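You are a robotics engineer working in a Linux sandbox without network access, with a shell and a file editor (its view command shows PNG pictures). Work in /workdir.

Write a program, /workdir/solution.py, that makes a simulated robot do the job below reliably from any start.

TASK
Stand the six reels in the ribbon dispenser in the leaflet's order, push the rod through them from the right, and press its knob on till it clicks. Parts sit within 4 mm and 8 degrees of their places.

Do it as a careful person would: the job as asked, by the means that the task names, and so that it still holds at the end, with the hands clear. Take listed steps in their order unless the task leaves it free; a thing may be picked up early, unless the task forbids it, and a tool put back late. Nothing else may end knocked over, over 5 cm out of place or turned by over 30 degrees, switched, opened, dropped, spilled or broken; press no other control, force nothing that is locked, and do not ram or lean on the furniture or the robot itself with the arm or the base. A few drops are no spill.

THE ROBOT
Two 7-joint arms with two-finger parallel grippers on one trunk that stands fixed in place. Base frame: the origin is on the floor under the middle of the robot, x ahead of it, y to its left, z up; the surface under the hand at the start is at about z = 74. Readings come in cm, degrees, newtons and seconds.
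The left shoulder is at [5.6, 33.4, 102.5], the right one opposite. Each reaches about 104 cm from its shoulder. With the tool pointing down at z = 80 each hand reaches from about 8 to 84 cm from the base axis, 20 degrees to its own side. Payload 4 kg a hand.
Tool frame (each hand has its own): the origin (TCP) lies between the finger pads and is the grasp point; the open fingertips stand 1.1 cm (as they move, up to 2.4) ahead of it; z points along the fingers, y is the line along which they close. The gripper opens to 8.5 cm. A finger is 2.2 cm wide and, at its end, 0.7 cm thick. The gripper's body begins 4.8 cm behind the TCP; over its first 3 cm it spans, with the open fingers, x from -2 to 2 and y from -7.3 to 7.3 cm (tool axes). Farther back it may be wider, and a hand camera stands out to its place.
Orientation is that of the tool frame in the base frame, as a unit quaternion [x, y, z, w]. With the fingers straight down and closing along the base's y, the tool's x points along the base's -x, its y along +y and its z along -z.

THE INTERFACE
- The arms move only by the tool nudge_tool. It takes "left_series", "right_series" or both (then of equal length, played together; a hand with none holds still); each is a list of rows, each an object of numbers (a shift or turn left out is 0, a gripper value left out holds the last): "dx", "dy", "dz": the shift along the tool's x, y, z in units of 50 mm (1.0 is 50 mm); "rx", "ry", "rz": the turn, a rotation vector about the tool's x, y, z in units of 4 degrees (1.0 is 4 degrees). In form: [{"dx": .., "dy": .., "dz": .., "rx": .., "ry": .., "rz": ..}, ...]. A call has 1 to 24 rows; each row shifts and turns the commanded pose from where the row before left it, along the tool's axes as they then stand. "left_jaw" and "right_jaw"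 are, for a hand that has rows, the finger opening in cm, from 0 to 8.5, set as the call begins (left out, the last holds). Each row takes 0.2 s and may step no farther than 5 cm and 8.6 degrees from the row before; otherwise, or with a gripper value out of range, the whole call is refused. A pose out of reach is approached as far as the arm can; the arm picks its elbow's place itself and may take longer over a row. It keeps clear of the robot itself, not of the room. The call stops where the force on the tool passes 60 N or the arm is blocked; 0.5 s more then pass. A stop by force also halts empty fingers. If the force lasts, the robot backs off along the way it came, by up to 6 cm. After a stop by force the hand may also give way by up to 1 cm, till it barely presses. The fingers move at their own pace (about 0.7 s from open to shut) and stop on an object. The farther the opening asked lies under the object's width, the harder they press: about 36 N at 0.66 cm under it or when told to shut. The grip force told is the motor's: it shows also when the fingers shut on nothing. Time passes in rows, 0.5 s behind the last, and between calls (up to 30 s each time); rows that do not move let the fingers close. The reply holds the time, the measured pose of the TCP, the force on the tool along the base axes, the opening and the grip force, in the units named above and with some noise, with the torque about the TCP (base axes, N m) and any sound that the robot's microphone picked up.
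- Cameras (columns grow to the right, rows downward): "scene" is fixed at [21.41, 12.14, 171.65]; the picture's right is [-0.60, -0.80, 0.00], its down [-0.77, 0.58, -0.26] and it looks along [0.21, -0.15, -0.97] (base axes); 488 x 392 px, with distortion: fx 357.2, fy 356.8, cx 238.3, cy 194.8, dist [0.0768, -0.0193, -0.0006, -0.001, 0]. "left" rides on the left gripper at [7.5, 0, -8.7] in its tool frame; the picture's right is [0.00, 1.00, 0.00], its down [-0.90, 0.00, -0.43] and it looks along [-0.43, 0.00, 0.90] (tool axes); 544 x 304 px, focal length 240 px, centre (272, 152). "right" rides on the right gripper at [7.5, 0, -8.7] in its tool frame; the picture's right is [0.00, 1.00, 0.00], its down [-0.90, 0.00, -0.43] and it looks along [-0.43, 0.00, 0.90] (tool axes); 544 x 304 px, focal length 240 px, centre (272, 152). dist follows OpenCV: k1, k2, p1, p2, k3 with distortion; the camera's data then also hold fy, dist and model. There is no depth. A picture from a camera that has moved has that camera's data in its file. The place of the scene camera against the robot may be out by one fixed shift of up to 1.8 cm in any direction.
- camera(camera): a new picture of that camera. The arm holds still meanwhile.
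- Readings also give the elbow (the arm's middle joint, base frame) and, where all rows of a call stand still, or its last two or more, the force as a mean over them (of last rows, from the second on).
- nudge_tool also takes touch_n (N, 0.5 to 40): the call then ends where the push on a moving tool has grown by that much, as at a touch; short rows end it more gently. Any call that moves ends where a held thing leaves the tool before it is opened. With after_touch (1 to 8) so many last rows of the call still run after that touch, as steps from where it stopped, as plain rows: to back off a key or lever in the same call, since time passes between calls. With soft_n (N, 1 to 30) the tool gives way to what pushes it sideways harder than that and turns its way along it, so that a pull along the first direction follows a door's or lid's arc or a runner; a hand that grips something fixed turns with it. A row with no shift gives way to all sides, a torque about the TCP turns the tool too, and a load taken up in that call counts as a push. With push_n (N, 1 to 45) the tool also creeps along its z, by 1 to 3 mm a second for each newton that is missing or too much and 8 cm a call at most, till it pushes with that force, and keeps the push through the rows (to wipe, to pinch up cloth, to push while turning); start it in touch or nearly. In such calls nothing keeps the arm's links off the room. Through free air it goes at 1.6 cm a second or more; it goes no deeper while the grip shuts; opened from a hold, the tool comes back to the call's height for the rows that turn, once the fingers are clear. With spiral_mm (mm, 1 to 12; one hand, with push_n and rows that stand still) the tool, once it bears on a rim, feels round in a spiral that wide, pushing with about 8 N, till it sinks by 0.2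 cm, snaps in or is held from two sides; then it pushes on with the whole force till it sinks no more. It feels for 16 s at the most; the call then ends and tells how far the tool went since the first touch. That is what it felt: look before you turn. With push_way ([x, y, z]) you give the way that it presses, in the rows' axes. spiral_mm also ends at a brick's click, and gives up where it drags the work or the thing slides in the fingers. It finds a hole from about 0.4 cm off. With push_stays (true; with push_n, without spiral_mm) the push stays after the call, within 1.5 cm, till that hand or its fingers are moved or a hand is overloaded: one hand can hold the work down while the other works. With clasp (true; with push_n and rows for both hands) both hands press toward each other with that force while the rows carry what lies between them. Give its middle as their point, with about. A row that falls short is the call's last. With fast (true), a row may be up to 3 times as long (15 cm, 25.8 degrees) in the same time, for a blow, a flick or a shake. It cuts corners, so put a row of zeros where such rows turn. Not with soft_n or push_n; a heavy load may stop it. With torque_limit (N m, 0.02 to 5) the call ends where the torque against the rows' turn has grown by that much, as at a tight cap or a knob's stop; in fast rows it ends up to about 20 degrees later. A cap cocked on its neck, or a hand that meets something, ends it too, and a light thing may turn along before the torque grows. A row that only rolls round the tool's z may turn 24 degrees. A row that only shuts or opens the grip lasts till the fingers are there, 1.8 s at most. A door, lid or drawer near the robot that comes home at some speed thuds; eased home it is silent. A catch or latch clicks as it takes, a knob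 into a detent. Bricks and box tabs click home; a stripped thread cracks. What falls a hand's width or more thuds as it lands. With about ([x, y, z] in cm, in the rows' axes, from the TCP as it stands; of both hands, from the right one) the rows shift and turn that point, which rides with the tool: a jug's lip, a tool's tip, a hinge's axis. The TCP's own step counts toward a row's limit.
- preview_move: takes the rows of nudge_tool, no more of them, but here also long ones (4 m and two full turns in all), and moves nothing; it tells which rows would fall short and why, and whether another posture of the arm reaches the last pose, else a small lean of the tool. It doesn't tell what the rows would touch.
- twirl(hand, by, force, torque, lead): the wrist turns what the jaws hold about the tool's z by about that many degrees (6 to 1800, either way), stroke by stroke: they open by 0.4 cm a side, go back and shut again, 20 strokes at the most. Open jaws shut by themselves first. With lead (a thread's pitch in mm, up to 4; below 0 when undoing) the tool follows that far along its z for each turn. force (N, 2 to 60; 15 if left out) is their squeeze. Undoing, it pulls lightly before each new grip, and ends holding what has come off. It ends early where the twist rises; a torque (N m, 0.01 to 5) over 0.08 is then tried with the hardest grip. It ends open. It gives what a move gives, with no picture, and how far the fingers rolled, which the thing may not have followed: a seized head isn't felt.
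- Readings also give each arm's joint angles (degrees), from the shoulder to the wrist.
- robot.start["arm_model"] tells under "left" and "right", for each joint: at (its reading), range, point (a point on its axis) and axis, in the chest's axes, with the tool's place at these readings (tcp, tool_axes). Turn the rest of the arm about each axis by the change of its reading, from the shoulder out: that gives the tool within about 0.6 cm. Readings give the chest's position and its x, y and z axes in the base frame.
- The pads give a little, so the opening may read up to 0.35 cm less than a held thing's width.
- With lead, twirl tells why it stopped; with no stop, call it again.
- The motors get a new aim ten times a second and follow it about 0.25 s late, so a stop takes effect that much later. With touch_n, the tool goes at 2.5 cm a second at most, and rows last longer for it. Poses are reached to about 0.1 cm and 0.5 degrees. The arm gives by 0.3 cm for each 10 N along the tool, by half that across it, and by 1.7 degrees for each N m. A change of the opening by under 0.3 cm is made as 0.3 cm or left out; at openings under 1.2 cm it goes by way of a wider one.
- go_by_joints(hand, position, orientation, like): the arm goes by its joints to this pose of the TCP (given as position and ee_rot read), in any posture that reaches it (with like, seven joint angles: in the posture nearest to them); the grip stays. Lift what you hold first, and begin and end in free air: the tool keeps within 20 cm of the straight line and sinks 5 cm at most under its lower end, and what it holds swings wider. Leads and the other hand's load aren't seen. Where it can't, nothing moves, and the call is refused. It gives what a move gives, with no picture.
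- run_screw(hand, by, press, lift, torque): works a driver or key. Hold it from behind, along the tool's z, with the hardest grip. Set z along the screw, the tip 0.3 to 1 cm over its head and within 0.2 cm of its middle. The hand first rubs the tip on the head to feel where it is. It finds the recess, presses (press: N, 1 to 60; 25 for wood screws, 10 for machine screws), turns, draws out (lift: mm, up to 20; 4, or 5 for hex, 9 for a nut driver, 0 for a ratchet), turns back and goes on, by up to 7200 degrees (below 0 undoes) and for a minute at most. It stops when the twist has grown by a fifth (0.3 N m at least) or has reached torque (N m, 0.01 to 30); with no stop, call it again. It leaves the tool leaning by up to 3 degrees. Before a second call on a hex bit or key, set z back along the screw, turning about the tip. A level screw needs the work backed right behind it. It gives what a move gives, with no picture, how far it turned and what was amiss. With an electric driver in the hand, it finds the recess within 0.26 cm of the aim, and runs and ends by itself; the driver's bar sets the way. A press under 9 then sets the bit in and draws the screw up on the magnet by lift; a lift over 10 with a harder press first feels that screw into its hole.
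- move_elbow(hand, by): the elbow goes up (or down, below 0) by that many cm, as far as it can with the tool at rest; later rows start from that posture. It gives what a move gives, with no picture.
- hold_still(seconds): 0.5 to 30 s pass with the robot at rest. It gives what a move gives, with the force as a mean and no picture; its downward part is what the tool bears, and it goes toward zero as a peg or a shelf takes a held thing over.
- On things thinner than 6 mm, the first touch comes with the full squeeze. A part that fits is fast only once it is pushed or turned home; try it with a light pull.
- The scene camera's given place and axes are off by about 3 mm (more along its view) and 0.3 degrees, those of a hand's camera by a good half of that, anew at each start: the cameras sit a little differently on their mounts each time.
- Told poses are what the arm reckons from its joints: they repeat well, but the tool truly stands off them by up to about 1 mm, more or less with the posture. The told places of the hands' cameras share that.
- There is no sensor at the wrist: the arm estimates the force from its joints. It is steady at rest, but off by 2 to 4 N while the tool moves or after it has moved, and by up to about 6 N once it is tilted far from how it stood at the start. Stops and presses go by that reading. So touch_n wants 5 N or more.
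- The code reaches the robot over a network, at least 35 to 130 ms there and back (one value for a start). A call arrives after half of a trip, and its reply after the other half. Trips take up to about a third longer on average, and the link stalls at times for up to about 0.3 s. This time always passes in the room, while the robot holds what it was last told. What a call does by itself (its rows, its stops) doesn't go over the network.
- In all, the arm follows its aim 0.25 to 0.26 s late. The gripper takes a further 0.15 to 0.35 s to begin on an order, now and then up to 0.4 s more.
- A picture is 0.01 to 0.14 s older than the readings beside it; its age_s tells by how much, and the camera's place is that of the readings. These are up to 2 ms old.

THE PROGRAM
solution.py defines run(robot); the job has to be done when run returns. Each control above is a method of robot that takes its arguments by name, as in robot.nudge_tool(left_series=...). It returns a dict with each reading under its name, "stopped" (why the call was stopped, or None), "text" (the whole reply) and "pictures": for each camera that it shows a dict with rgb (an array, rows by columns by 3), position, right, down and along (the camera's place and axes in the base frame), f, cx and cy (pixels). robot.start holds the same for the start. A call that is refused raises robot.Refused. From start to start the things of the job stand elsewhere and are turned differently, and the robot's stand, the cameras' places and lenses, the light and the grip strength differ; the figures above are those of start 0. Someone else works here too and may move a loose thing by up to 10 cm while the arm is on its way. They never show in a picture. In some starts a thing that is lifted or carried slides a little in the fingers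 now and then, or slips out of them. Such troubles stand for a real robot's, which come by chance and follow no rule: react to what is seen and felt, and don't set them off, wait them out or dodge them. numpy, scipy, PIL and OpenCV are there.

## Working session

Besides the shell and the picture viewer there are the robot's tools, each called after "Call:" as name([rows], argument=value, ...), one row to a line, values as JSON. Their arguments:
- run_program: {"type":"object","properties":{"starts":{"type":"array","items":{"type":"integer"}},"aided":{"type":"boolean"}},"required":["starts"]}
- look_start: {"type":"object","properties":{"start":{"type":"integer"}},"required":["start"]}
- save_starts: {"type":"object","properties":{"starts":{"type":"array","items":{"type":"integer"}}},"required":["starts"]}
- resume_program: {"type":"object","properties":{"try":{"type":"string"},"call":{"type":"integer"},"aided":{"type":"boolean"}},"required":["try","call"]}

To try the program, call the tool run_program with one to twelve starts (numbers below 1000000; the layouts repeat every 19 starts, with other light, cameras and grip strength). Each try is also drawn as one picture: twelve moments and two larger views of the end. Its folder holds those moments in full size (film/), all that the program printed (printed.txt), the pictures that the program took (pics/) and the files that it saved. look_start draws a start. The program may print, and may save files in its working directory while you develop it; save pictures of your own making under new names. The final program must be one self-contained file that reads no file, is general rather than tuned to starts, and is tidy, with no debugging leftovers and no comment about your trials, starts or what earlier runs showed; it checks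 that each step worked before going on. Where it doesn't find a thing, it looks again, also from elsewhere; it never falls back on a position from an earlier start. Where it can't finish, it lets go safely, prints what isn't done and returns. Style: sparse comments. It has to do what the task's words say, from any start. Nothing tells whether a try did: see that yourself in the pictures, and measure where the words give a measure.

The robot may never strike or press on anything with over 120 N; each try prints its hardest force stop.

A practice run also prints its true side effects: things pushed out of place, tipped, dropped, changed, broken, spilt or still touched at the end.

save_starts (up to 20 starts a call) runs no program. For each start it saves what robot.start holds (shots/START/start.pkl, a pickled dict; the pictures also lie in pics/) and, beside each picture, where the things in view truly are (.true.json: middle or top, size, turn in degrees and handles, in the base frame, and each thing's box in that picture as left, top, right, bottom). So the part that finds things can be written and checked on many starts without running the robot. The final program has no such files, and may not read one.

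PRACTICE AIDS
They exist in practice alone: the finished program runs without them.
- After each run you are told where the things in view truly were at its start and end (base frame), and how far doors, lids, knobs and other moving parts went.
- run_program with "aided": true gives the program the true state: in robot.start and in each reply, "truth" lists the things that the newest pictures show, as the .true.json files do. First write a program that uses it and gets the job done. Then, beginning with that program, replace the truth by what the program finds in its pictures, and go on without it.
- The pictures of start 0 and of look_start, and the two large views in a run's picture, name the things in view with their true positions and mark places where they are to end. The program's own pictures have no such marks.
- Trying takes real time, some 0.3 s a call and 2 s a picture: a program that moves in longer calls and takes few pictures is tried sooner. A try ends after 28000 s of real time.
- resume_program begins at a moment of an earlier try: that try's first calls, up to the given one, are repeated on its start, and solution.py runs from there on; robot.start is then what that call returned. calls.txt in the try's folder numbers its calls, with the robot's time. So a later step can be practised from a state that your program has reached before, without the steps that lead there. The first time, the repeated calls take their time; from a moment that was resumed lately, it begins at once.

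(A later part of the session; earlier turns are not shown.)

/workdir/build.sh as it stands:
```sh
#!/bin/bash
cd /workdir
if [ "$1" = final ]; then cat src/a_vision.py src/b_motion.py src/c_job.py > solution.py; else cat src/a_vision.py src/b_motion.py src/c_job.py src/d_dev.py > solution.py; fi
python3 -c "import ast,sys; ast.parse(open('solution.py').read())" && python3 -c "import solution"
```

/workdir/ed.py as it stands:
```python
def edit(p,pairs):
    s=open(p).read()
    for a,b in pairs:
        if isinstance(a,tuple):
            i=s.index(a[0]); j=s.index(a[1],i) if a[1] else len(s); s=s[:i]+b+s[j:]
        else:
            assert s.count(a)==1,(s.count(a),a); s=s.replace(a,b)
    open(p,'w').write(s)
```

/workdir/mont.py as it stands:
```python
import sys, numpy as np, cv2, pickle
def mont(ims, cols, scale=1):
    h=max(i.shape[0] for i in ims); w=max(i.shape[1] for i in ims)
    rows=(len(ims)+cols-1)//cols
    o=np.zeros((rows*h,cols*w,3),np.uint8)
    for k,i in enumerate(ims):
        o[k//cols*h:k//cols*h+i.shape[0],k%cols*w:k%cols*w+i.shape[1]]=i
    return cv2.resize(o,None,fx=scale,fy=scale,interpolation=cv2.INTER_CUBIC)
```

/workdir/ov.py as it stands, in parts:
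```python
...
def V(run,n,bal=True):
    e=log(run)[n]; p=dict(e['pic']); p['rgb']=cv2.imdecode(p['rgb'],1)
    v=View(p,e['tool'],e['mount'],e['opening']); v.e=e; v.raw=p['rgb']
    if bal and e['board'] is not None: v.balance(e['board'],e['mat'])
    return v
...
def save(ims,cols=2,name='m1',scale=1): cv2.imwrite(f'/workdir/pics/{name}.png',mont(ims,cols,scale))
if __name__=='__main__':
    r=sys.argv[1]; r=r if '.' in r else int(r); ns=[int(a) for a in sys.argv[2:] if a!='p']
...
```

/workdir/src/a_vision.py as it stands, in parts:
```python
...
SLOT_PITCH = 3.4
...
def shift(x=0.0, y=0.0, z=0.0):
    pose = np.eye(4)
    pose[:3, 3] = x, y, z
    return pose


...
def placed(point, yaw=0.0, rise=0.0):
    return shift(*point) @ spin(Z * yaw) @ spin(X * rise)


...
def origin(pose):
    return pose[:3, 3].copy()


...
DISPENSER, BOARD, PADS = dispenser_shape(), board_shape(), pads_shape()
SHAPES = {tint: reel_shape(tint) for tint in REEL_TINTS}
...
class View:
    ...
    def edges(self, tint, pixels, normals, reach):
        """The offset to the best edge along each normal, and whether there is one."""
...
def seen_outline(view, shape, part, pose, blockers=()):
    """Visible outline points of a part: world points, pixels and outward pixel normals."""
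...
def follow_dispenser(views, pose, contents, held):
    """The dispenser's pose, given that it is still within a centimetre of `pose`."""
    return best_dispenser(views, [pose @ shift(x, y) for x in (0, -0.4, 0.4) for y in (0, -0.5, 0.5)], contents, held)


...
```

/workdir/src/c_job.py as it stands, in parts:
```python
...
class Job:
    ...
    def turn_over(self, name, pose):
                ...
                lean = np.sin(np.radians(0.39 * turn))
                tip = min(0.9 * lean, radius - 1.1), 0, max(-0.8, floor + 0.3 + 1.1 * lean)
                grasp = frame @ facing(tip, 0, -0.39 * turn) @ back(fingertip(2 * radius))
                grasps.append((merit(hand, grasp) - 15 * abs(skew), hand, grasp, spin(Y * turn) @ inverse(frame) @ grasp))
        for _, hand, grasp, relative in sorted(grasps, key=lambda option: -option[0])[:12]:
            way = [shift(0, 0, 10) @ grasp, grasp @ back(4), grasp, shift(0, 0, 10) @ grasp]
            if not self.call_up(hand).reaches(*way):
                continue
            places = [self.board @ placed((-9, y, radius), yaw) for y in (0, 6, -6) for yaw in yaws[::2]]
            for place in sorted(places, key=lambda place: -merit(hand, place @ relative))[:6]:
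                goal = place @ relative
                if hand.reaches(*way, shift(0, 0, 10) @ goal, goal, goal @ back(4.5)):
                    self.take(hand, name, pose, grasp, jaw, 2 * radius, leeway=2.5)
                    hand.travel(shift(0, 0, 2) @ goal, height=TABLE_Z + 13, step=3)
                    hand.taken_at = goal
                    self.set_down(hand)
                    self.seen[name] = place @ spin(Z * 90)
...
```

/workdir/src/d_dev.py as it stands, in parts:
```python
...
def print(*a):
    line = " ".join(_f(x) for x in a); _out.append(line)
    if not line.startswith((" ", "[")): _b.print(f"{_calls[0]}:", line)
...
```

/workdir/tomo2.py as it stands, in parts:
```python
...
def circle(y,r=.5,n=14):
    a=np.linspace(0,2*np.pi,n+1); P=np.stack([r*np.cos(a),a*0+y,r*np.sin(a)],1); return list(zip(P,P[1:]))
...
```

Call:
run_program(starts=[12,9,15], aided=true)

```text
start 12: the program ran to its end; ended at 553 s after 300 calls; force stops 0; side effects: none; picture: runs/029_start12/film.png
truly, at the start (base frame, cm): ribbon dispenser middle [57.1, -9.7, 77.3], turned -91.0 degrees; white tulle reel middle [38.1, -32.5, 77.3], turned -1.0 degrees; teal tulle reel middle [39.3, 12.3, 77.3], turned -1.0 degrees; yellow satin reel middle [38.0, -37.7, 77.3], turned -1.0 degrees; pink lace reel middle [39.0, 1.9, 77.3], turned -1.0 degrees; brown velvet reel middle [38.3, -27.3, 77.3], turned -1.0 degrees; purple satin reel middle [39.1, 7.1, 77.3], turned -1.0 degrees; dispenser rod middle [46.3, -17.3, 76.6], turned 179.0 degrees; rod knob middle [46.8, 7.1, 76.2], turned 158.0 degrees; reel project board middle [48.0, -12.9, 75.3], turned -91.0 degrees; dispenser leaflet middle [81.0, -7.4, 87.3], turned -107.0 degrees
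truly, at the end (base frame, cm): ribbon dispenser middle [57.0, -9.8, 77.3], turned -91.0 degrees; white tulle reel middle [57.4, -1.2, 78.4], turned -1.0 degrees; teal tulle reel middle [57.1, -4.7, 78.5], turned -1.0 degrees; yellow satin reel middle [57.2, -8.1, 78.5], turned -1.0 degrees; pink lace reel middle [57.1, -11.5, 78.5], turned -1.0 degrees; brown velvet reel middle [56.8, -14.9, 78.5], turned 179.0 degrees; purple satin reel middle [57.0, -18.3, 78.4], turned -1.0 degrees; dispenser rod middle [57.0, -11.0, 78.4], turned -1.0 degrees; rod knob middle [57.2, 3.0, 78.4], turned -1.0 degrees
33: DROP teal [39.33 12.18 86.44] yaw 25.2 rise 89.6
35: Setback: the teal has slipped out of the right hand.
163: DROP rod [ 56.75 -22.26  78.46] yaw -1.3 rise 0.1
165: Setback: emulated loss.
240: DROP knob [50.75  7.33 83.93] yaw -0.9 rise 69.4
242: Setback: the knob has slipped out of the left hand.
256: Setback: the fingers met something beside the knob.
299: Done.
GOOD knob-rod 14.0 cpu 14 views 69 END snapped

start 9: the program ran to its end; ended at 385 s after 204 calls; force stops 0; side effects: none; picture: runs/029_start9/film.png
truly, at the start (base frame, cm): ribbon dispenser middle [63.7, -5.4, 77.3], turned -89.0 degrees; white tulle reel middle [42.4, -35.5, 77.3], turned -3.0 degrees; teal tulle reel middle [44.8, 9.3, 77.3], turned -3.0 degrees; yellow satin reel middle [42.2, -40.7, 77.3], turned -3.0 degrees; pink lace reel middle [44.2, -1.1, 77.3], turned -3.0 degrees; brown velvet reel middle [42.7, -30.3, 77.3], turned -3.0 degrees; purple satin reel middle [44.5, 4.1, 77.3], turned -3.0 degrees; dispenser rod middle [51.0, -20.5, 76.6], turned 177.0 degrees; rod knob middle [52.2, 3.9, 76.2], turned 157.0 degrees; reel project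 board middle [52.8, -16.2, 75.3], turned -93.0 degrees
truly, at the end (base frame, cm): ribbon dispenser middle [63.7, -5.4, 77.3], turned -89.0 degrees; white tulle reel middle [63.7, 3.1, 78.5], turned 1.0 degrees; teal tulle reel middle [63.7, -0.3, 78.5], turned 1.0 degrees; yellow satin reel middle [63.6, -3.7, 78.5], turned -178.0 degrees; pink lace reel middle [63.8, -7.1, 78.5], turned 2.0 degrees; brown velvet reel middle [63.7, -10.5, 78.5], turned -178.0 degrees; purple satin reel middle [64.0, -13.8, 78.5], turned 0.0 degrees; dispenser rod middle [63.7, -6.7, 78.4], turned -179.0 degrees; rod knob middle [43.6, -21.6, 75.6], turned -140.0 degrees
139: DROP knob [60.95  9.85 84.16] yaw 0.2 rise -0.8
141: Setback: the knob has slipped out of the left hand.
176: Setback: the left hand can't reach [ 43. -22.  83.].
183: Setback: the left hand can't reach [ 44. -22.  83.].
189: Setback: the left hand can't reach [ 44. -22.  83.].
195: Setback: the left hand can't reach [ 43. -22.  83.].
203: Not done: the knob.
BAD knob-rod 25.18 cpu 10 views 52 END NOT DONE

start 15: the program ran to its end; ended at 579 s after 337 calls; force stops 0; side effects: none; picture: runs/029_start15/film.png
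truly, at the start (base frame, cm): ribbon dispenser middle [48.5, -13.7, 77.3], turned -104.0 degrees; white tulle reel middle [27.4, -36.3, 77.3], turned -3.0 degrees; teal tulle reel middle [29.5, 8.5, 77.3], turned -3.0 degrees; yellow satin reel middle [27.2, -41.5, 77.3], turned -3.0 degrees; pink lace reel middle [29.0, -1.9, 77.3], turned -3.0 degrees; brown velvet reel middle [27.7, -31.1, 77.3], turned -3.0 degrees; purple satin reel middle [29.2, 3.3, 77.3], turned -3.0 degrees; dispenser rod middle [35.9, -21.3, 76.6], turned 177.0 degrees; rod knob middle [36.9, 3.2, 76.2], turned 157.0 degrees; reel project board middle [37.7, -16.9, 75.3], turned -93.0 degrees; dispenser leaflet middle [70.3, -9.6, 87.3], turned -81.0 degrees
truly, at the end (base frame, cm): ribbon dispenser middle [48.2, -15.4, 77.3], turned -93.0 degrees; white tulle reel middle [48.6, -6.9, 78.4], turned 177.0 degrees; teal tulle reel middle [48.4, -10.3, 78.4], turned 176.0 degrees; yellow satin reel middle [48.2, -13.7, 78.4], turned 177.0 degrees; pink lace reel middle [48.2, -17.1, 78.4], turned -3.0 degrees; brown velvet reel middle [47.9, -20.5, 78.5], turned 177.0 degrees; purple satin reel middle [47.8, -23.9, 78.4], turned -3.0 degrees; dispenser rod middle [48.1, -16.6, 78.4], turned 177.0 degrees; rod knob middle [48.9, -2.6, 78.4], turned -3.0 degrees
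42: DROP teal [35.37  3.1  86.24] yaw -3.2 rise 19.7
44: Setback: the teal has slipped out of the right hand.
134: DROP rod [ 47.36 -28.09  81.26] yaw -3.2 rise -0.0
136: Setback: the rod has slipped out of the right hand.
200: DROP knob [48.69  0.73 78.35] yaw -3.0 rise -0.1
202: Setback: the knob has slipped out of the left hand.
274: Setback: the knob doesn't click on.
336: Done.
GOOD knob-rod 14.02 cpu 16 views 75 END snapped
```

```bash
cd /workdir && grep -E "DROP|Setback|turn_over|grip|knob|!" runs/029_start9/log.txt | grep -v "spot v[0-9]* knob None"| cut -c1-330 | sed -n '/DROP/,$p' | head -16;  sed -n '/DROP knob/,$p' runs/029_start15/log.txt | grep -v "in hand" | cut -c1-200 | head -60
```

```text
DROP knob [60.95  9.85 84.16] yaw 0.2 rise -0.8
      !140 ['heard: thud'] [42.7, 52.8, 44.4, 69.7, -37.0, 71.1, -88.7] [12.1, 52.3, 12.9, 75.1, -30.5, 56.4, -75.4]
Setback: the knob has slipped out of the left hand.
[142] press_knob
[142] take_knob
[142] search left knob
   spot v41 knob [61.    7.25 75.48] yaw 10.3 rise -0.0 TRUE [61.0, 7.5, 75.7] -72.0 0
[147] search left knob
   spot v43 knob [60.87  7.52 75.58] yaw 168.4 rise 90.0 TRUE [61.0, 7.5, 75.7] -72.0 0
[151] search left knob
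   spot v45 knob [60.84  7.19 76.08] yaw 10.3 rise -0.0 TRUE [61.0, 7.5, 75.7] -72.0 0
   spot v46 knob [60.91  7.5  75.58] yaw -86.5 rise 90.0 TRUE [61.0, 7.5, 75.7] -72.0 0
   knob [60.88  7.54 75.67] yaw -67.2 rise 87.7 0.61 0.03 -0.00
[160] turn_over knob [60.88  7.54 75.67] yaw -67.2 rise 87.7
[162] take left knob
   grip knob 2.00 26.50
DROP knob [48.69  0.73 78.35] yaw -3.0 rise -0.1
Setback: the knob has slipped out of the left hand.
[202] put_back left
[203] press_knob
[203] take_knob
[203] search left knob
   spot v53 knob [48.51  0.76 75.5 ] yaw -0.8 rise -0.0 TRUE [48.6, 0.7, 75.6] 12.0 93
   spot v54 knob [48.42  0.74 75.6 ] yaw -9.9 rise 90.0 TRUE [48.6, 0.7, 75.6] 12.0 93
   knob [48.49  0.67 75.67] yaw -0.2 rise -2.4 0.81 -0.24 0.10
[212] take left knob
   grip knob 1.95 43.00
   tip [ 0.15 12.71  0.  ] 0.91
      !226 ["stopped in row 4 (left hand): the force on the tool changed by as much as was asked; the commanded pose now lies on the row's line, as far along as the tool got"] [67.2, 57.2, 56.8, 86.4,
   knob on 0.15 0 1.33 (1.10, 1.30, 0.00)
   tip [ 0.16 12.45 -0.  ] 0.91
      !236 ["stopped in row 4 (left hand): the force on the tool changed by as much as was asked; the commanded pose now lies on the row's line, as far along as the tool got"] [67.1, 57.4, 56.3, 85.8,
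   knob on 0.16 -0.20 1.33 (-0.90, -0.10, -1.40)
   tip [ 0.12 12.14  0.  ] 0.85
      !242 ["stopped in row 4 (left hand): the force on the tool changed by as much as was asked; the commanded pose now lies on the row's line, as far along as the tool got"] [67.1, 56.9, 55.9, 85.6,
   knob on 0.12 0.20 1.29 (1.40, 0.60, -1.60)
   tip [ 0.09 11.9   0.  ] 0.85
      !249 ["stopped in row 4 (left hand): the force on the tool changed by as much as was asked; the commanded pose now lies on the row's line, as far along as the tool got"] [66.9, 57.2, 55.1, 85.6,
   knob on 0.09 -0.40 1.31 (-0.50, -1.00, -0.60)
   tip [ 0.15 11.79  0.  ] 0.76
      !259 ["stopped in row 4 (left hand): the force on the tool changed by as much as was asked; the commanded pose now lies on the row's line, as far along as the tool got"] [66.8, 56.5, 55.0, 84.8,
   knob on 0.15 0.40 1.30 (1.30, -0.50, -0.70)
   tip [ 0.17 11.62 -0.  ] 0.67
      !265 ["stopped in row 3 (left hand): the force on the tool changed by as much as was asked; the commanded pose now lies on the row's line, as far along as the tool got"] [66.3, 56.5, 54.0, 85.0,
   knob on 0.37 0 1.32 (0.20, 0.00, -1.40)
   tip [ 0.22 11.59  0.  ] 0.58
      !274 ["stopped in row 4 (left hand): the force on the tool changed by as much as was asked; the commanded pose now lies on the row's line, as far along as the tool got"] [66.8, 56.6, 53.9, 84.5,
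   knob on 0.02 0 1.30 (-0.70, -1.50, -0.30)
Setback: the knob doesn't click on.
[274] put_back left
[280] press_knob
[280] take_knob
[280] search left knob
   spot v65 knob [48.62  0.66 75.5 ] yaw -2.9 rise -0.0 TRUE [48.7, 0.7, 75.6] 12.0 93
   spot v66 knob [48.55  0.72 75.6 ] yaw 4.2 rise 90.0 TRUE [48.7, 0.7, 75.6] 12.0 93
   knob [48.59  0.64 75.67] yaw 0.0 rise -1.5 0.83 0.35 0.03
[288] take left knob
   grip knob 2.01 43.10
   tip [ 0.31 11.42 -0.  ] 0.76
      !300 ["stopped in row 4 (left hand): the force on the tool changed by as much as was asked; the commanded pose now lies on the row's line, as far along as the tool got"] [67.1, 57.1, 55.2, 84.0,
   knob on 0.31 0 0.80 (1.30, -0.80, -1.20)
   tip [ 0.32 11.39  0.  ] 0.91
      !308 ["stopped in row 5 (left hand): the force on the tool changed by as much as was asked; the commanded pose now lies on the row's line, as far along as the tool got"] [66.8, 57.0, 54.5, 83.8,
   knob on 0.32 -0.20 0.81 (-2.30, 1.50, 0.80)
   tip [ 0.31 11.26  0.  ] 0.88
   knob on 0.31 0.20 0.47 (0.40, 1.60, -1.00)
   press (-1.60, 2.20, -0.30) 0.05 ()
   press (-1.30, 4.10, 0.20) -0.02 ()
   press (-1.30, 7.90, -0.60) -0.04 ()
   press (-1.30, 9.60, -1.40) -0.03 ()
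      !320 ['heard: snap'] [67.3, 57.9, 54.2, 80.6, -47.4, 66.3, -94.3] [-5.1, 35.2, 2.7, 112.2, -27.4, 36.7, -63.5]
   press (-1.00, 12.70, -0.40) -0.14 (heard: snap)
[321] put_back left
[324] put_back right
[328] inspect
   follow_dispenser (v73) ([ 48.26 -14.48  78.4 ] yaw -3.4 rise 0.0, 0.51) TRUE [48.2, -15.4, 77.3] -93.0 0
```

```bash
cd /workdir && cat > e6.py <<'EOF'
from ed import edit
edit('src/c_job.py',[
("placed((-9, y, radius), yaw) for y in (0, 6, -6) for yaw","placed((-9, y * hand.sign, radius), yaw) for y in (7, 2) for yaw"),
])
EOF
python3 e6.py && ./build.sh
```

```text
(no output)
```

Call:
run_program(starts=[5,39,40,41,42,43,44,45,46,47,48,49], aided=true)

```text
start 5: the program ran to its end; ended at 373 s after 203 calls; force stops 0; side effects: none; picture: runs/030_start5/film.png
truly, at the start (base frame, cm): ribbon dispenser middle [48.7, 6.2, 77.3], turned 94.0 degrees; white tulle reel middle [28.7, -24.1, 77.3], turned -2.0 degrees; teal tulle reel middle [30.0, 20.7, 77.3], turned -2.0 degrees; yellow satin reel middle [28.6, -29.3, 77.3], turned -2.0 degrees; pink lace reel middle [29.7, 10.3, 77.3], turned -2.0 degrees; brown velvet reel middle [28.8, -18.9, 77.3], turned -2.0 degrees; purple satin reel middle [29.8, 15.5, 77.3], turned -2.0 degrees; dispenser rod middle [36.9, -8.9, 76.6], turned 178.0 degrees; rod knob middle [37.5, 15.5, 76.2], turned 158.0 degrees; reel project board middle [38.6, -4.6, 75.3], turned -92.0 degrees; dispenser leaflet middle [70.2, -8.8, 87.3], turned -101.0 degrees
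truly, at the end (base frame, cm): ribbon dispenser middle [49.2, 5.5, 77.3], turned -91.0 degrees; white tulle reel middle [49.5, 14.1, 78.4], turned -1.0 degrees; teal tulle reel middle [49.4, 10.7, 78.5], turned -1.0 degrees; yellow satin reel middle [49.1, 7.3, 78.4], turned 179.0 degrees; pink lace reel middle [49.2, 3.9, 78.5], turned -1.0 degrees; brown velvet reel middle [49.2, 0.5, 78.4], turned -1.0 degrees; purple satin reel middle [49.1, -3.0, 78.4], turned -1.0 degrees; dispenser rod middle [49.2, 4.3, 78.4], turned 179.0 degrees; rod knob middle [49.5, 18.3, 78.4], turned 179.0 degrees
202: Done.
GOOD knob-rod 14.0 cpu 10 views 46 END snapped

start 39: the program ran to its end; ended at 394 s after 224 calls; force stops 0; side effects: none; picture: runs/030_start39/film.png
truly, at the start (base frame, cm): ribbon dispenser middle [51.8, -5.6, 77.3], turned 88.0 degrees; white tulle reel middle [32.1, -27.3, 77.3], turned 2.0 degrees; teal tulle reel middle [30.9, 17.5, 77.3], turned 2.0 degrees; yellow satin reel middle [32.2, -32.5, 77.3], turned 2.0 degrees; pink lace reel middle [31.1, 7.1, 77.3], turned 2.0 degrees; brown velvet reel middle [31.9, -22.1, 77.3], turned 2.0 degrees; purple satin reel middle [31.0, 12.3, 77.3], turned 2.0 degrees; dispenser rod middle [39.4, -11.6, 76.6], turned -178.0 degrees; rod knob middle [38.7, 12.8, 76.2], turned 161.0 degrees; reel project board middle [40.9, -7.2, 75.3], turned -88.0 degrees; dispenser leaflet middle [74.3, 3.1, 87.3], turned -96.0 degrees
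truly, at the end (base frame, cm): ribbon dispenser middle [51.0, -5.9, 77.3], turned -89.0 degrees; white tulle reel middle [50.9, 2.6, 78.5], turned 1.0 degrees; teal tulle reel middle [50.7, -0.8, 78.4], turned -179.0 degrees; yellow satin reel middle [50.8, -4.2, 78.4], turned -179.0 degrees; pink lace reel middle [51.2, -7.6, 78.4], turned 1.0 degrees; brown velvet reel middle [51.2, -11.0, 78.4], turned 1.0 degrees; purple satin reel middle [51.3, -14.5, 78.4], turned 1.0 degrees; dispenser rod middle [51.0, -7.1, 78.4], turned -179.0 degrees; rod knob middle [50.7, 6.9, 78.4], turned -179.0 degrees; reel project board middle [40.9, -7.2, 75.3], turned -88.0 degrees; dispenser leaflet middle [74.3, 3.1, 87.3], turned -96.0 degrees
223: Last look: lost sight of the dispenser.
223: Done.
GOOD knob-rod 14.0 cpu 38 views 56 END snapped

start 40: the program ran to its end; ended at 335 s after 193 calls; force stops 0; side effects: none; picture: runs/030_start40/film.png
truly, at the start (base frame, cm): ribbon dispenser middle [49.3, -11.3, 77.3], turned 90.0 degrees; white tulle reel middle [34.3, -32.0, 77.3], turned -1.0 degrees; teal tulle reel middle [35.2, 12.8, 77.3], turned -1.0 degrees; yellow satin reel middle [34.3, -37.2, 77.3], turned -1.0 degrees; pink lace reel middle [35.0, 2.4, 77.3], turned -1.0 degrees; brown velvet reel middle [34.4, -26.8, 77.3], turned -1.0 degrees; purple satin reel middle [35.1, 7.6, 77.3], turned -1.0 degrees; dispenser rod middle [42.4, -16.7, 76.6], turned 179.0 degrees; rod knob middle [42.8, 7.7, 76.2], turned 159.0 degrees; reel project board middle [44.1, -12.4, 75.3], turned -91.0 degrees; dispenser leaflet middle [72.8, -13.1, 87.3], turned -90.0 degrees
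truly, at the end (base frame, cm): ribbon dispenser middle [50.5, -11.4, 77.3], turned -91.0 degrees; white tulle reel middle [50.8, -2.9, 78.4], turned -1.0 degrees; teal tulle reel middle [50.8, -6.3, 78.4], turned -1.0 degrees; yellow satin reel middle [50.7, -9.7, 78.5], turned -1.0 degrees; pink lace reel middle [50.6, -13.1, 78.5], turned -1.0 degrees; brown velvet reel middle [50.4, -16.5, 78.5], turned 179.0 degrees; purple satin reel middle [50.6, -19.9, 78.5], turned -1.0 degrees; dispenser rod middle [50.5, -12.6, 78.4], turned 179.0 degrees; rod knob middle [50.6, 1.5, 78.4], turned 179.0 degrees
192: Done.
GOOD knob-rod 14.1 cpu 8 views 46 END snapped

start 41: the program ran to its end; ended at 345 s after 198 calls; force stops 0; side effects: none; picture: runs/030_start41/film.png
truly, at the start (base frame, cm): ribbon dispenser middle [46.7, -5.4, 77.3], turned 75.0 degrees; white tulle reel middle [27.0, -29.3, 77.3], turned -1.0 degrees; teal tulle reel middle [27.7, 15.5, 77.3], turned -1.0 degrees; yellow satin reel middle [26.9, -34.5, 77.3], turned -1.0 degrees; pink lace reel middle [27.5, 5.1, 77.3], turned -1.0 degrees; brown velvet reel middle [27.1, -24.1, 77.3], turned -1.0 degrees; purple satin reel middle [27.6, 10.3, 77.3], turned -1.0 degrees; dispenser rod middle [35.0, -14.0, 76.6], turned 179.0 degrees; rod knob middle [35.3, 10.5, 76.2], turned 159.0 degrees; reel project board middle [36.7, -9.6, 75.3], turned -91.0 degrees; dispenser leaflet middle [67.8, -19.9, 87.3], turned -93.0 degrees
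truly, at the end (base frame, cm): ribbon dispenser middle [46.9, -5.5, 77.3], turned -91.0 degrees; white tulle reel middle [47.1, 3.1, 78.4], turned 179.0 degrees; teal tulle reel middle [46.9, -0.3, 78.5], turned 179.0 degrees; yellow satin reel middle [46.8, -3.8, 78.4], turned 179.0 degrees; pink lace reel middle [46.7, -7.2, 78.5], turned 179.0 degrees; brown velvet reel middle [46.7, -10.6, 78.4], turned 179.0 degrees; purple satin reel middle [46.6, -13.9, 78.5], turned 180.0 degrees; dispenser rod middle [46.9, -6.7, 78.4], turned 179.0 degrees; rod knob middle [47.1, 7.4, 78.4], turned -1.0 degrees
197: Done.
GOOD knob-rod 14.1 cpu 8 views 44 END snapped

start 42: the program ran to its end; ended at 354 s after 197 calls; force stops 0; side effects: none; picture: runs/030_start42/film.png
truly, at the start (base frame, cm): ribbon dispenser middle [48.4, -22.6, 77.3], turned -90.0 degrees; white tulle reel middle [28.2, -35.4, 77.3], turned -2.0 degrees; teal tulle reel middle [30.1, 9.4, 77.3], turned -2.0 degrees; yellow satin reel middle [28.0, -40.6, 77.3], turned -2.0 degrees; pink lace reel middle [29.7, -1.0, 77.3], turned -2.0 degrees; brown velvet reel middle [28.5, -30.2, 77.3], turned -2.0 degrees; purple satin reel middle [29.9, 4.2, 77.3], turned -2.0 degrees; dispenser rod middle [36.7, -20.3, 76.6], turned 178.0 degrees; rod knob middle [37.6, 4.1, 76.2], turned 157.0 degrees; dispenser leaflet middle [67.4, -25.7, 87.3], turned -89.0 degrees; reel project board middle [38.4, -16.0, 75.3], turned -92.0 degrees
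truly, at the end (base frame, cm): ribbon dispenser middle [48.3, -22.7, 77.3], turned -90.0 degrees; white tulle reel middle [48.3, -14.2, 78.5], turned 180.0 degrees; teal tulle reel middle [48.5, -17.6, 78.4], turned 0.0 degrees; yellow satin reel middle [48.4, -21.0, 78.5], turned 0.0 degrees; pink lace reel middle [48.5, -24.4, 78.4], turned 0.0 degrees; brown velvet reel middle [48.2, -27.8, 78.4], turned -180.0 degrees; purple satin reel middle [48.5, -31.2, 78.4], turned 0.0 degrees; dispenser rod middle [48.3, -23.8, 78.4], turned 180.0 degrees; rod knob middle [48.3, -9.8, 78.4], turned 180.0 degrees
20: Setback: lost sight of the dispenser.
196: Done.
GOOD knob-rod 14.0 cpu 20 views 51 END snapped

start 43: the program ran to its end; ended at 359 s after 188 calls; force stops 0; side effects: none; picture: runs/030_start43/film.png
truly, at the start (base frame, cm): ribbon dispenser middle [48.7, 6.2, 77.3], turned 94.0 degrees; white tulle reel middle [28.7, -24.1, 77.3], turned -2.0 degrees; teal tulle reel middle [30.0, 20.6, 77.3], turned -2.0 degrees; yellow satin reel middle [28.5, -29.3, 77.3], turned -2.0 degrees; pink lace reel middle [29.7, 10.3, 77.3], turned -2.0 degrees; brown velvet reel middle [28.8, -18.9, 77.3], turned -2.0 degrees; purple satin reel middle [29.8, 15.4, 77.3], turned -2.0 degrees; dispenser rod middle [36.9, -9.0, 76.6], turned 178.0 degrees; rod knob middle [37.5, 15.5, 76.2], turned 158.0 degrees; reel project board middle [38.6, -4.6, 75.3], turned -92.0 degrees; dispenser leaflet middle [70.2, -8.8, 87.3], turned -101.0 degrees; button case middle [90.4, 48.5, 76.7], turned -86.0 degrees
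truly, at the end (base frame, cm): ribbon dispenser middle [48.8, 5.8, 77.3], turned -91.0 degrees; white tulle reel middle [49.0, 14.3, 78.5], turned -1.0 degrees; teal tulle reel middle [49.0, 10.9, 78.5], turned -1.0 degrees; yellow satin reel middle [48.7, 7.5, 78.5], turned 179.0 degrees; pink lace reel middle [48.8, 4.1, 78.5], turned -1.0 degrees; brown velvet reel middle [48.5, 0.7, 78.5], turned 179.0 degrees; purple satin reel middle [48.7, -2.8, 78.5], turned -1.0 degrees; dispenser rod middle [48.7, 4.6, 78.4], turned 179.0 degrees; rod knob middle [49.0, 18.6, 78.4], turned 179.0 degrees
187: Done.
GOOD knob-rod 14.0 cpu 10 views 44 END snapped

start 44: the program ran to its end; ended at 371 s after 197 calls; force stops 0; side effects: none; picture: runs/030_start44/film.png
truly, at the start (base frame, cm): ribbon dispenser middle [56.2, -6.8, 77.3], turned 78.0 degrees; white tulle reel middle [39.8, -24.0, 77.3], turned 0.0 degrees; teal tulle reel middle [39.4, 20.8, 77.3], turned 0.0 degrees; yellow satin reel middle [39.8, -29.2, 77.3], turned 0.0 degrees; pink lace reel middle [39.5, 10.4, 77.3], turned 0.0 degrees; brown velvet reel middle [39.7, -18.8, 77.3], turned 0.0 degrees; purple satin reel middle [39.4, 15.6, 77.3], turned 0.0 degrees; dispenser rod middle [47.4, -8.5, 76.6], turned -180.0 degrees; rod knob middle [47.2, 15.9, 76.2], turned 160.0 degrees; reel project board middle [49.0, -4.1, 75.3], turned -90.0 degrees
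truly, at the end (base frame, cm): ribbon dispenser middle [56.2, -7.2, 77.3], turned -90.0 degrees; white tulle reel middle [56.3, 1.3, 78.5], turned 0.0 degrees; teal tulle reel middle [56.3, -2.1, 78.5], turned -1.0 degrees; yellow satin reel middle [56.3, -5.5, 78.5], turned 0.0 degrees; pink lace reel middle [56.3, -8.8, 78.5], turned 0.0 degrees; brown velvet reel middle [56.1, -12.2, 78.5], turned 180.0 degrees; purple satin reel middle [56.3, -15.6, 78.5], turned 0.0 degrees; dispenser rod middle [56.1, -8.3, 78.4], turned 180.0 degrees; rod knob middle [56.2, 5.7, 78.4], turned 180.0 degrees
196: Done.
GOOD knob-rod 14.0 cpu 8 views 44 END snapped

start 45: the program ran to its end; ended at 368 s after 224 calls; force stops 0; side effects: none; picture: runs/030_start45/film.png
truly, at the start (base frame, cm): ribbon dispenser middle [75.5, -11.7, 77.3], turned -99.0 degrees; white tulle reel middle [56.6, -37.2, 77.3], turned 1.0 degrees; teal tulle reel middle [56.2, 7.6, 77.3], turned 1.0 degrees; yellow satin reel middle [56.7, -42.4, 77.3], turned 1.0 degrees; pink lace reel middle [56.3, -2.8, 77.3], turned 1.0 degrees; brown velvet reel middle [56.6, -32.0, 77.3], turned 1.0 degrees; purple satin reel middle [56.3, 2.4, 77.3], turned 1.0 degrees; dispenser rod middle [64.3, -21.7, 76.6], turned -179.0 degrees; rod knob middle [64.0, 2.7, 76.2], turned 160.0 degrees; reel project board middle [65.8, -17.3, 75.3], turned -89.0 degrees
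truly, at the end (base frame, cm): ribbon dispenser middle [72.5, -14.3, 77.3], turned -89.0 degrees; white tulle reel middle [72.3, -5.8, 78.4], turned -179.0 degrees; teal tulle reel middle [72.3, -9.2, 78.5], turned -179.0 degrees; yellow satin reel middle [72.5, -12.5, 78.5], turned 1.0 degrees; pink lace reel middle [72.7, -16.0, 78.4], turned 1.0 degrees; brown velvet reel middle [72.4, -19.3, 78.4], turned 1.0 degrees; purple satin reel middle [72.7, -22.8, 78.4], turned 1.0 degrees; dispenser rod middle [72.5, -15.4, 78.4], turned -179.0 degrees; rod knob middle [72.3, -1.3, 78.4], turned -179.0 degrees
54: Setback: the yellow has slipped out of the right hand.
223: Done.
GOOD knob-rod 14.1 cpu 11 views 51 END snapped

start 46: the program ran to its end; ended at 346 s after 186 calls; force stops 0; side effects: none; picture: runs/030_start46/film.png
truly, at the start (base frame, cm): ribbon dispenser middle [56.1, 0.0, 77.3], turned 83.0 degrees; white tulle reel middle [40.1, -30.7, 77.3], turned 3.0 degrees; teal tulle reel middle [38.0, 14.1, 77.3], turned 3.0 degrees; yellow satin reel middle [40.3, -35.9, 77.3], turned 3.0 degrees; pink lace reel middle [38.5, 3.7, 77.3], turned 3.0 degrees; brown velvet reel middle [39.9, -25.5, 77.3], turned 3.0 degrees; purple satin reel middle [38.3, 8.9, 77.3], turned 3.0 degrees; dispenser rod middle [47.2, -14.9, 76.6], turned -177.0 degrees; rod knob middle [46.0, 9.5, 76.2], turned 162.0 degrees; reel project board middle [48.5, -10.4, 75.3], turned -87.0 degrees; dispenser leaflet middle [77.7, -0.4, 87.3], turned -94.0 degrees
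truly, at the end (base frame, cm): ribbon dispenser middle [56.2, -0.2, 77.3], turned -87.0 degrees; white tulle reel middle [55.9, 8.3, 78.4], turned 3.0 degrees; teal tulle reel middle [56.0, 4.9, 78.5], turned 3.0 degrees; yellow satin reel middle [56.2, 1.5, 78.5], turned 3.0 degrees; pink lace reel middle [56.4, -1.9, 78.5], turned 3.0 degrees; brown velvet reel middle [56.3, -5.3, 78.5], turned -177.0 degrees; purple satin reel middle [56.8, -8.6, 78.4], turned 3.0 degrees; dispenser rod middle [56.2, -1.4, 78.4], turned -177.0 degrees; rod knob middle [55.5, 12.6, 78.4], turned -177.0 degrees
185: Done.
GOOD knob-rod 14.02 cpu 9 views 44 END snapped

start 47: the program ran to its end; ended at 327 s after 187 calls; force stops 0; side effects: none; picture: runs/030_start47/film.png
truly, at the start (base frame, cm): ribbon dispenser middle [63.7, -5.4, 77.3], turned -89.0 degrees; white tulle reel middle [42.4, -35.5, 77.3], turned -3.0 degrees; teal tulle reel middle [44.8, 9.3, 77.3], turned -3.0 degrees; yellow satin reel middle [42.2, -40.7, 77.3], turned -3.0 degrees; pink lace reel middle [44.2, -1.1, 77.3], turned -3.0 degrees; brown velvet reel middle [42.7, -30.3, 77.3], turned -3.0 degrees; purple satin reel middle [44.5, 4.1, 77.3], turned -3.0 degrees; dispenser rod middle [51.0, -20.5, 76.6], turned 177.0 degrees; rod knob middle [52.2, 3.9, 76.2], turned 157.0 degrees; reel project board middle [52.8, -16.2, 75.3], turned -93.0 degrees; dispenser leaflet middle [84.1, -14.8, 87.3], turned -94.0 degrees
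truly, at the end (base frame, cm): ribbon dispenser middle [63.7, -5.3, 77.3], turned -89.0 degrees; white tulle reel middle [63.7, 3.1, 78.4], turned 1.0 degrees; teal tulle reel middle [63.8, -0.3, 78.4], turned 1.0 degrees; yellow satin reel middle [63.6, -3.7, 78.5], turned -179.0 degrees; pink lace reel middle [63.9, -7.0, 78.5], turned 1.0 degrees; brown velvet reel middle [63.9, -10.4, 78.5], turned 1.0 degrees; purple satin reel middle [64.0, -13.7, 78.5], turned 1.0 degrees; dispenser rod middle [63.6, -6.5, 78.4], turned -179.0 degrees; rod knob middle [63.4, 7.5, 78.4], turned -179.0 degrees
186: Done.
GOOD knob-rod 14.0 cpu 8 views 43 END snapped

start 48: the program ran to its end; ended at 391 s after 217 calls; force stops 0; side effects: none; picture: runs/030_start48/film.png
truly, at the start (base frame, cm): ribbon dispenser middle [54.3, 1.4, 77.3], turned 86.0 degrees; white tulle reel middle [34.6, -31.2, 77.3], turned 2.0 degrees; teal tulle reel middle [32.6, 13.5, 77.3], turned 2.0 degrees; yellow satin reel middle [34.8, -36.4, 77.3], turned 2.0 degrees; pink lace reel middle [33.1, 3.2, 77.3], turned 2.0 degrees; brown velvet reel middle [34.4, -26.0, 77.3], turned 2.0 degrees; purple satin reel middle [32.9, 8.4, 77.3], turned 2.0 degrees; dispenser rod middle [41.7, -15.5, 76.6], turned -178.0 degrees; rod knob middle [40.6, 8.9, 76.2], turned 162.0 degrees; reel project board middle [43.1, -11.0, 75.3], turned -88.0 degrees; dispenser leaflet middle [75.4, -1.4, 87.3], turned -92.0 degrees
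truly, at the end (base frame, cm): ribbon dispenser middle [52.8, 0.3, 77.3], turned -88.0 degrees; white tulle reel middle [52.6, 8.9, 78.4], turned 2.0 degrees; teal tulle reel middle [52.7, 5.5, 78.5], turned 2.0 degrees; yellow satin reel middle [52.8, 2.0, 78.5], turned 2.0 degrees; pink lace reel middle [52.7, -1.4, 78.5], turned 2.0 degrees; brown velvet reel middle [53.1, -4.8, 78.4], turned 2.0 degrees; purple satin reel middle [53.3, -8.1, 78.4], turned 2.0 degrees; dispenser rod middle [52.8, -0.9, 78.4], turned -178.0 degrees; rod knob middle [52.2, 13.1, 78.4], turned -178.0 degrees
71: Setback: the pink has slipped out of the right hand.
216: Done.
GOOD knob-rod 14.01 cpu 11 views 51 END snapped

start 49: the program ran to its end; ended at 324 s after 185 calls; force stops 0; side effects: none; picture: runs/030_start49/film.png
truly, at the start (base frame, cm): ribbon dispenser middle [46.5, -12.5, 77.3], turned -89.0 degrees; white tulle reel middle [28.3, -36.0, 77.3], turned 1.0 degrees; teal tulle reel middle [27.9, 8.8, 77.3], turned 1.0 degrees; yellow satin reel middle [28.4, -41.2, 77.3], turned 1.0 degrees; pink lace reel middle [28.0, -1.6, 77.3], turned 1.0 degrees; brown velvet reel middle [28.3, -30.8, 77.3], turned 1.0 degrees; purple satin reel middle [27.9, 3.6, 77.3], turned 1.0 degrees; dispenser rod middle [36.0, -20.5, 76.6], turned -179.0 degrees; rod knob middle [35.6, 3.9, 76.2], turned 160.0 degrees; dispenser leaflet middle [66.9, -16.2, 87.3], turned -98.0 degrees; reel project board middle [37.5, -16.1, 75.3], turned -89.0 degrees
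truly, at the end (base frame, cm): ribbon dispenser middle [46.4, -12.5, 77.3], turned -89.0 degrees; white tulle reel middle [46.2, -4.0, 78.4], turned -179.0 degrees; teal tulle reel middle [46.5, -7.4, 78.5], turned 1.0 degrees; yellow satin reel middle [46.2, -10.9, 78.4], turned -179.0 degrees; pink lace reel middle [46.6, -14.2, 78.4], turned 1.0 degrees; brown velvet reel middle [46.4, -17.6, 78.5], turned -179.0 degrees; purple satin reel middle [46.3, -21.1, 78.4], turned -179.0 degrees; dispenser rod middle [46.3, -13.7, 78.4], turned -179.0 degrees; rod knob middle [46.2, 0.3, 78.4], turned -179.0 degrees
184: Done.
GOOD knob-rod 14.0 cpu 8 views 45 END snapped
```

```bash
cd /workdir && grep -E "dispenser \(" runs/030_start39/log.txt | cut -c1-150 | tail -22; echo; grep -E "dispenser \(|Setback" runs/030_start42/log.txt | cut -c1-150 | head -14; for s in 45 48; do grep -B3 -A22 Setback runs/030_start$s/log.txt | grep -E "!|survey|grip|turn" | cut -c1-150; done
```

```text
   follow_dispenser (v34) ([51.06 -5.57 78.5 ] yaw 1.0 rise 0.0, 0.60) TRUE [50.9, -5.6, 77.3] -89.0 0
   find_dispenser (v34) ([51.06 -5.57 78.5 ] yaw 1.0 rise 0.0, 0.60) TRUE [50.9, -5.6, 77.3] -89.0 0
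   follow_dispenser (v35) ([50.94 -5.55 78.5 ] yaw 1.1 rise 0.0, 0.62) TRUE [50.9, -5.6, 77.3] -89.0 0
   find_dispenser (v35) ([50.94 -5.55 78.5 ] yaw 1.1 rise 0.0, 0.63) TRUE [50.9, -5.6, 77.3] -89.0 0
   follow_dispenser (v36) ([50.94 -5.54 78.5 ] yaw 1.1 rise 0.0, 0.61) TRUE [50.9, -5.6, 77.3] -89.0 0
   find_dispenser (v36) ([50.94 -5.54 78.5 ] yaw 1.1 rise 0.0, 0.61) TRUE [50.9, -5.6, 77.3] -89.0 0
   follow_dispenser (v37) ([50.93 -5.54 78.5 ] yaw 1.1 rise 0.0, 0.63) TRUE [50.9, -5.6, 77.3] -89.0 0
   follow_dispenser (v38) ([50.93 -5.54 78.5 ] yaw 1.1 rise 0.0, 0.63) TRUE [50.9, -5.6, 77.3] -89.0 0
   follow_dispenser (v46) ([51.   -5.83 78.5 ] yaw 1.0 rise 0.0, 0.40) TRUE [51.0, -5.9, 77.3] -89.0 0
   find_dispenser (v46) ([50.08 -5.84 78.5 ] yaw 1.1 rise 0.0, 0.48) TRUE [51.0, -5.9, 77.3] -89.0 0
   find_dispenser (v47) ([50.98 -5.8  78.5 ] yaw 1.1 rise 0.0, 0.58) TRUE [51.0, -5.9, 77.3] -89.0 0
   find_dispenser (v48) ([50.94 -5.81 78.5 ] yaw 1.1 rise 0.0, 0.66) TRUE [51.0, -5.9, 77.3] -89.0 0
   follow_dispenser (v49) ([51.02 -5.85 78.5 ] yaw 1.1 rise 0.0, 0.37) TRUE [51.0, -5.9, 77.3] -89.0 0
   find_dispenser (v49) ([50.09 -5.87 78.5 ] yaw 0.9 rise 0.0, 0.49) TRUE [51.0, -5.9, 77.3] -89.0 0
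   find_dispenser (v50) ([50.99 -5.81 78.5 ] yaw 1.1 rise 0.0, 0.59) TRUE [51.0, -5.9, 77.3] -89.0 0
   follow_dispenser (v51) ([51.06 -5.84 78.5 ] yaw 1.1 rise 0.0, 0.48) TRUE [51.0, -5.9, 77.3] -89.0 0
   find_dispenser (v51) ([51.06 -5.84 78.5 ] yaw 1.1 rise 0.0, 0.48) TRUE [51.0, -5.9, 77.3] -89.0 0
   find_dispenser (v52) ([50.97 -5.82 78.5 ] yaw 1.1 rise 0.0, 0.66) TRUE [51.0, -5.9, 77.3] -89.0 0
   follow_dispenser (v53) ([51.01 -5.85 78.5 ] yaw 1.0 rise 0.0, 0.50) TRUE [51.0, -5.9, 77.3] -89.0 0
   find_dispenser (v53) ([50.1  -5.87 78.5 ] yaw 1.0 rise -0.0, 0.52) TRUE [51.0, -5.9, 77.3] -89.0 0
   find_dispenser (v54) ([50.97 -5.8  78.5 ] yaw 1.1 rise 0.0, 0.56) TRUE [51.0, -5.9, 77.3] -89.0 0
   find_dispenser (v55) ([50.96 -5.79 78.5 ] yaw 1.0 rise 0.0, 0.62) TRUE [51.0, -5.9, 77.3] -89.0 0

   find_dispenser (v5) ([ 48.35 -22.62  78.34] yaw 0.1 rise -0.0, 0.62) TRUE [48.4, -22.6, 77.3] -90.0 0
   follow_dispenser (v6) ([ 48.41 -22.66  78.34] yaw 0.1 rise -0.0, 0.64) TRUE [48.4, -22.6, 77.3] -90.0 0
   follow_dispenser (v8) ([ 48.37 -22.68  78.34] yaw 0.1 rise -0.0, 0.47) TRUE [48.4, -22.6, 77.3] -90.0 0
   find_dispenser (v8) ([ 48.37 -22.68  78.34] yaw 0.1 rise -0.0, 0.47) TRUE [48.4, -22.6, 77.3] -90.0 0
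Setback: lost sight of the dispenser.
   find_dispenser (v9) ([ 48.34 -22.66  78.34] yaw 0.2 rise -0.0, 0.63) TRUE [48.4, -22.6, 77.3] -90.0 0
   follow_dispenser (v10) ([ 48.39 -22.68  78.34] yaw 0.2 rise -0.0, 0.65) TRUE [48.4, -22.6, 77.3] -90.0 0
   follow_dispenser (v14) ([ 48.41 -22.67  78.34] yaw 0.2 rise -0.0, 0.62) TRUE [48.4, -22.6, 77.3] -90.0 0
   find_dispenser (v14) ([ 48.41 -22.67  78.34] yaw 0.2 rise -0.0, 0.61) TRUE [48.4, -22.6, 77.3] -90.0 0
   follow_dispenser (v15) ([ 48.43 -22.65  78.34] yaw 0.1 rise 0.0, 0.54) TRUE [48.4, -22.6, 77.3] -90.0 0
   find_dispenser (v15) ([ 48.43 -22.65  78.34] yaw 0.1 rise 0.0, 0.54) TRUE [48.4, -22.6, 77.3] -90.0 0
   follow_dispenser (v17) ([ 48.38 -22.68  78.34] yaw 0.1 rise -0.0, 0.63) TRUE [48.4, -22.6, 77.3] -90.0 0
   follow_dispenser (v18) ([ 48.39 -22.64  78.34] yaw 0.1 rise -0.0, 0.66) TRUE [48.4, -22.6, 77.3] -90.0 0
   follow_dispenser (v20) ([ 48.42 -22.61  78.34] yaw 0.2 rise -0.0, 0.56) TRUE [48.4, -22.6, 77.3] -90.0 0
   grip yellow 2.01 36.10
      !54 ['stopped in row 6 (right hand): the held thing left the tool; the commanded pose is now the measured one'] [4.3, 7.7, -9.1, 103.5, 1.5, 68.
   survey yellow [ 60.96 -35.17  77.35] yaw -178.2 rise -0.4 TRUE [60.9, -35.1, 77.3] 1.0 90
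   grip yellow 2.01 29.20
   grip pink 2.00 36.60
      !71 ['stopped in row 7 (right hand): the held thing left the tool; the commanded pose is now the measured one'] [1.1, 6.3, -0.5, 104.9, 0.0, 68.
   survey pink [45.98  0.9  77.27] yaw -178.4 rise -0.7 TRUE [46.0, 0.9, 77.2] 2.0 90
   grip pink 2.00 37.20
```

```bash
cd /workdir && cat > t21.py <<'EOF'
from ov import *
def contents(e): return [(SHAPES[e['order'][i]], shift(0,(2.5-i)*SLOT_PITCH)) for i in e['seated']]
def held(e): return [(SHAPES[n],p) for n,p in e['held'].values() if n in SHAPES]
def hits(v,pose,bl,s=2):
    im=cv2.resize(v.raw[:,:,::-1].copy(),None,fx=s,fy=s,interpolation=cv2.INTER_CUBIC)
    for part in DISPENSER.parts:
        pts,px,nm=seen_outline(v,DISPENSER,part,pose,bl)
        off,found=v.edges(None,px,nm,1.5)
        for q,o,f in zip(px,off,found):
            c=(0,255,0) if f and abs(o)<.75 else (0,200,255) if f else (0,0,255)
            cv2.circle(im,tuple(((q+.5)*s*16).astype(int)),20,c,-1,cv2.LINE_AA,4)
    return im
if __name__=='__main__':
    ims=[]
    for a in sys.argv[1:]:
        r,k=a.split(':'); v=V(r,int(k)); e=v.e
        pose,sup=follow_dispenser([v],e['dispenser'],contents(e),held(e))
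        print(a,origin(pose),sup)
        ims.append(hits(v,pose,[*held(e),*((s,pose@p) for s,p in contents(e))],1.75))
    save(ims)
EOF
python3 t21.py 30.39:46 30.39:34 30.42:8 30.42:15
```

```text
30.39:46 [51.   -5.83 78.5 ] 0.4013605442176871
30.39:34 [51.06 -5.57 78.5 ] 0.603448275862069
30.42:8 [ 48.37 -22.68  78.34] 0.46616541353383456
30.42:15 [ 48.43 -22.65  78.34] 0.5373134328358209
```

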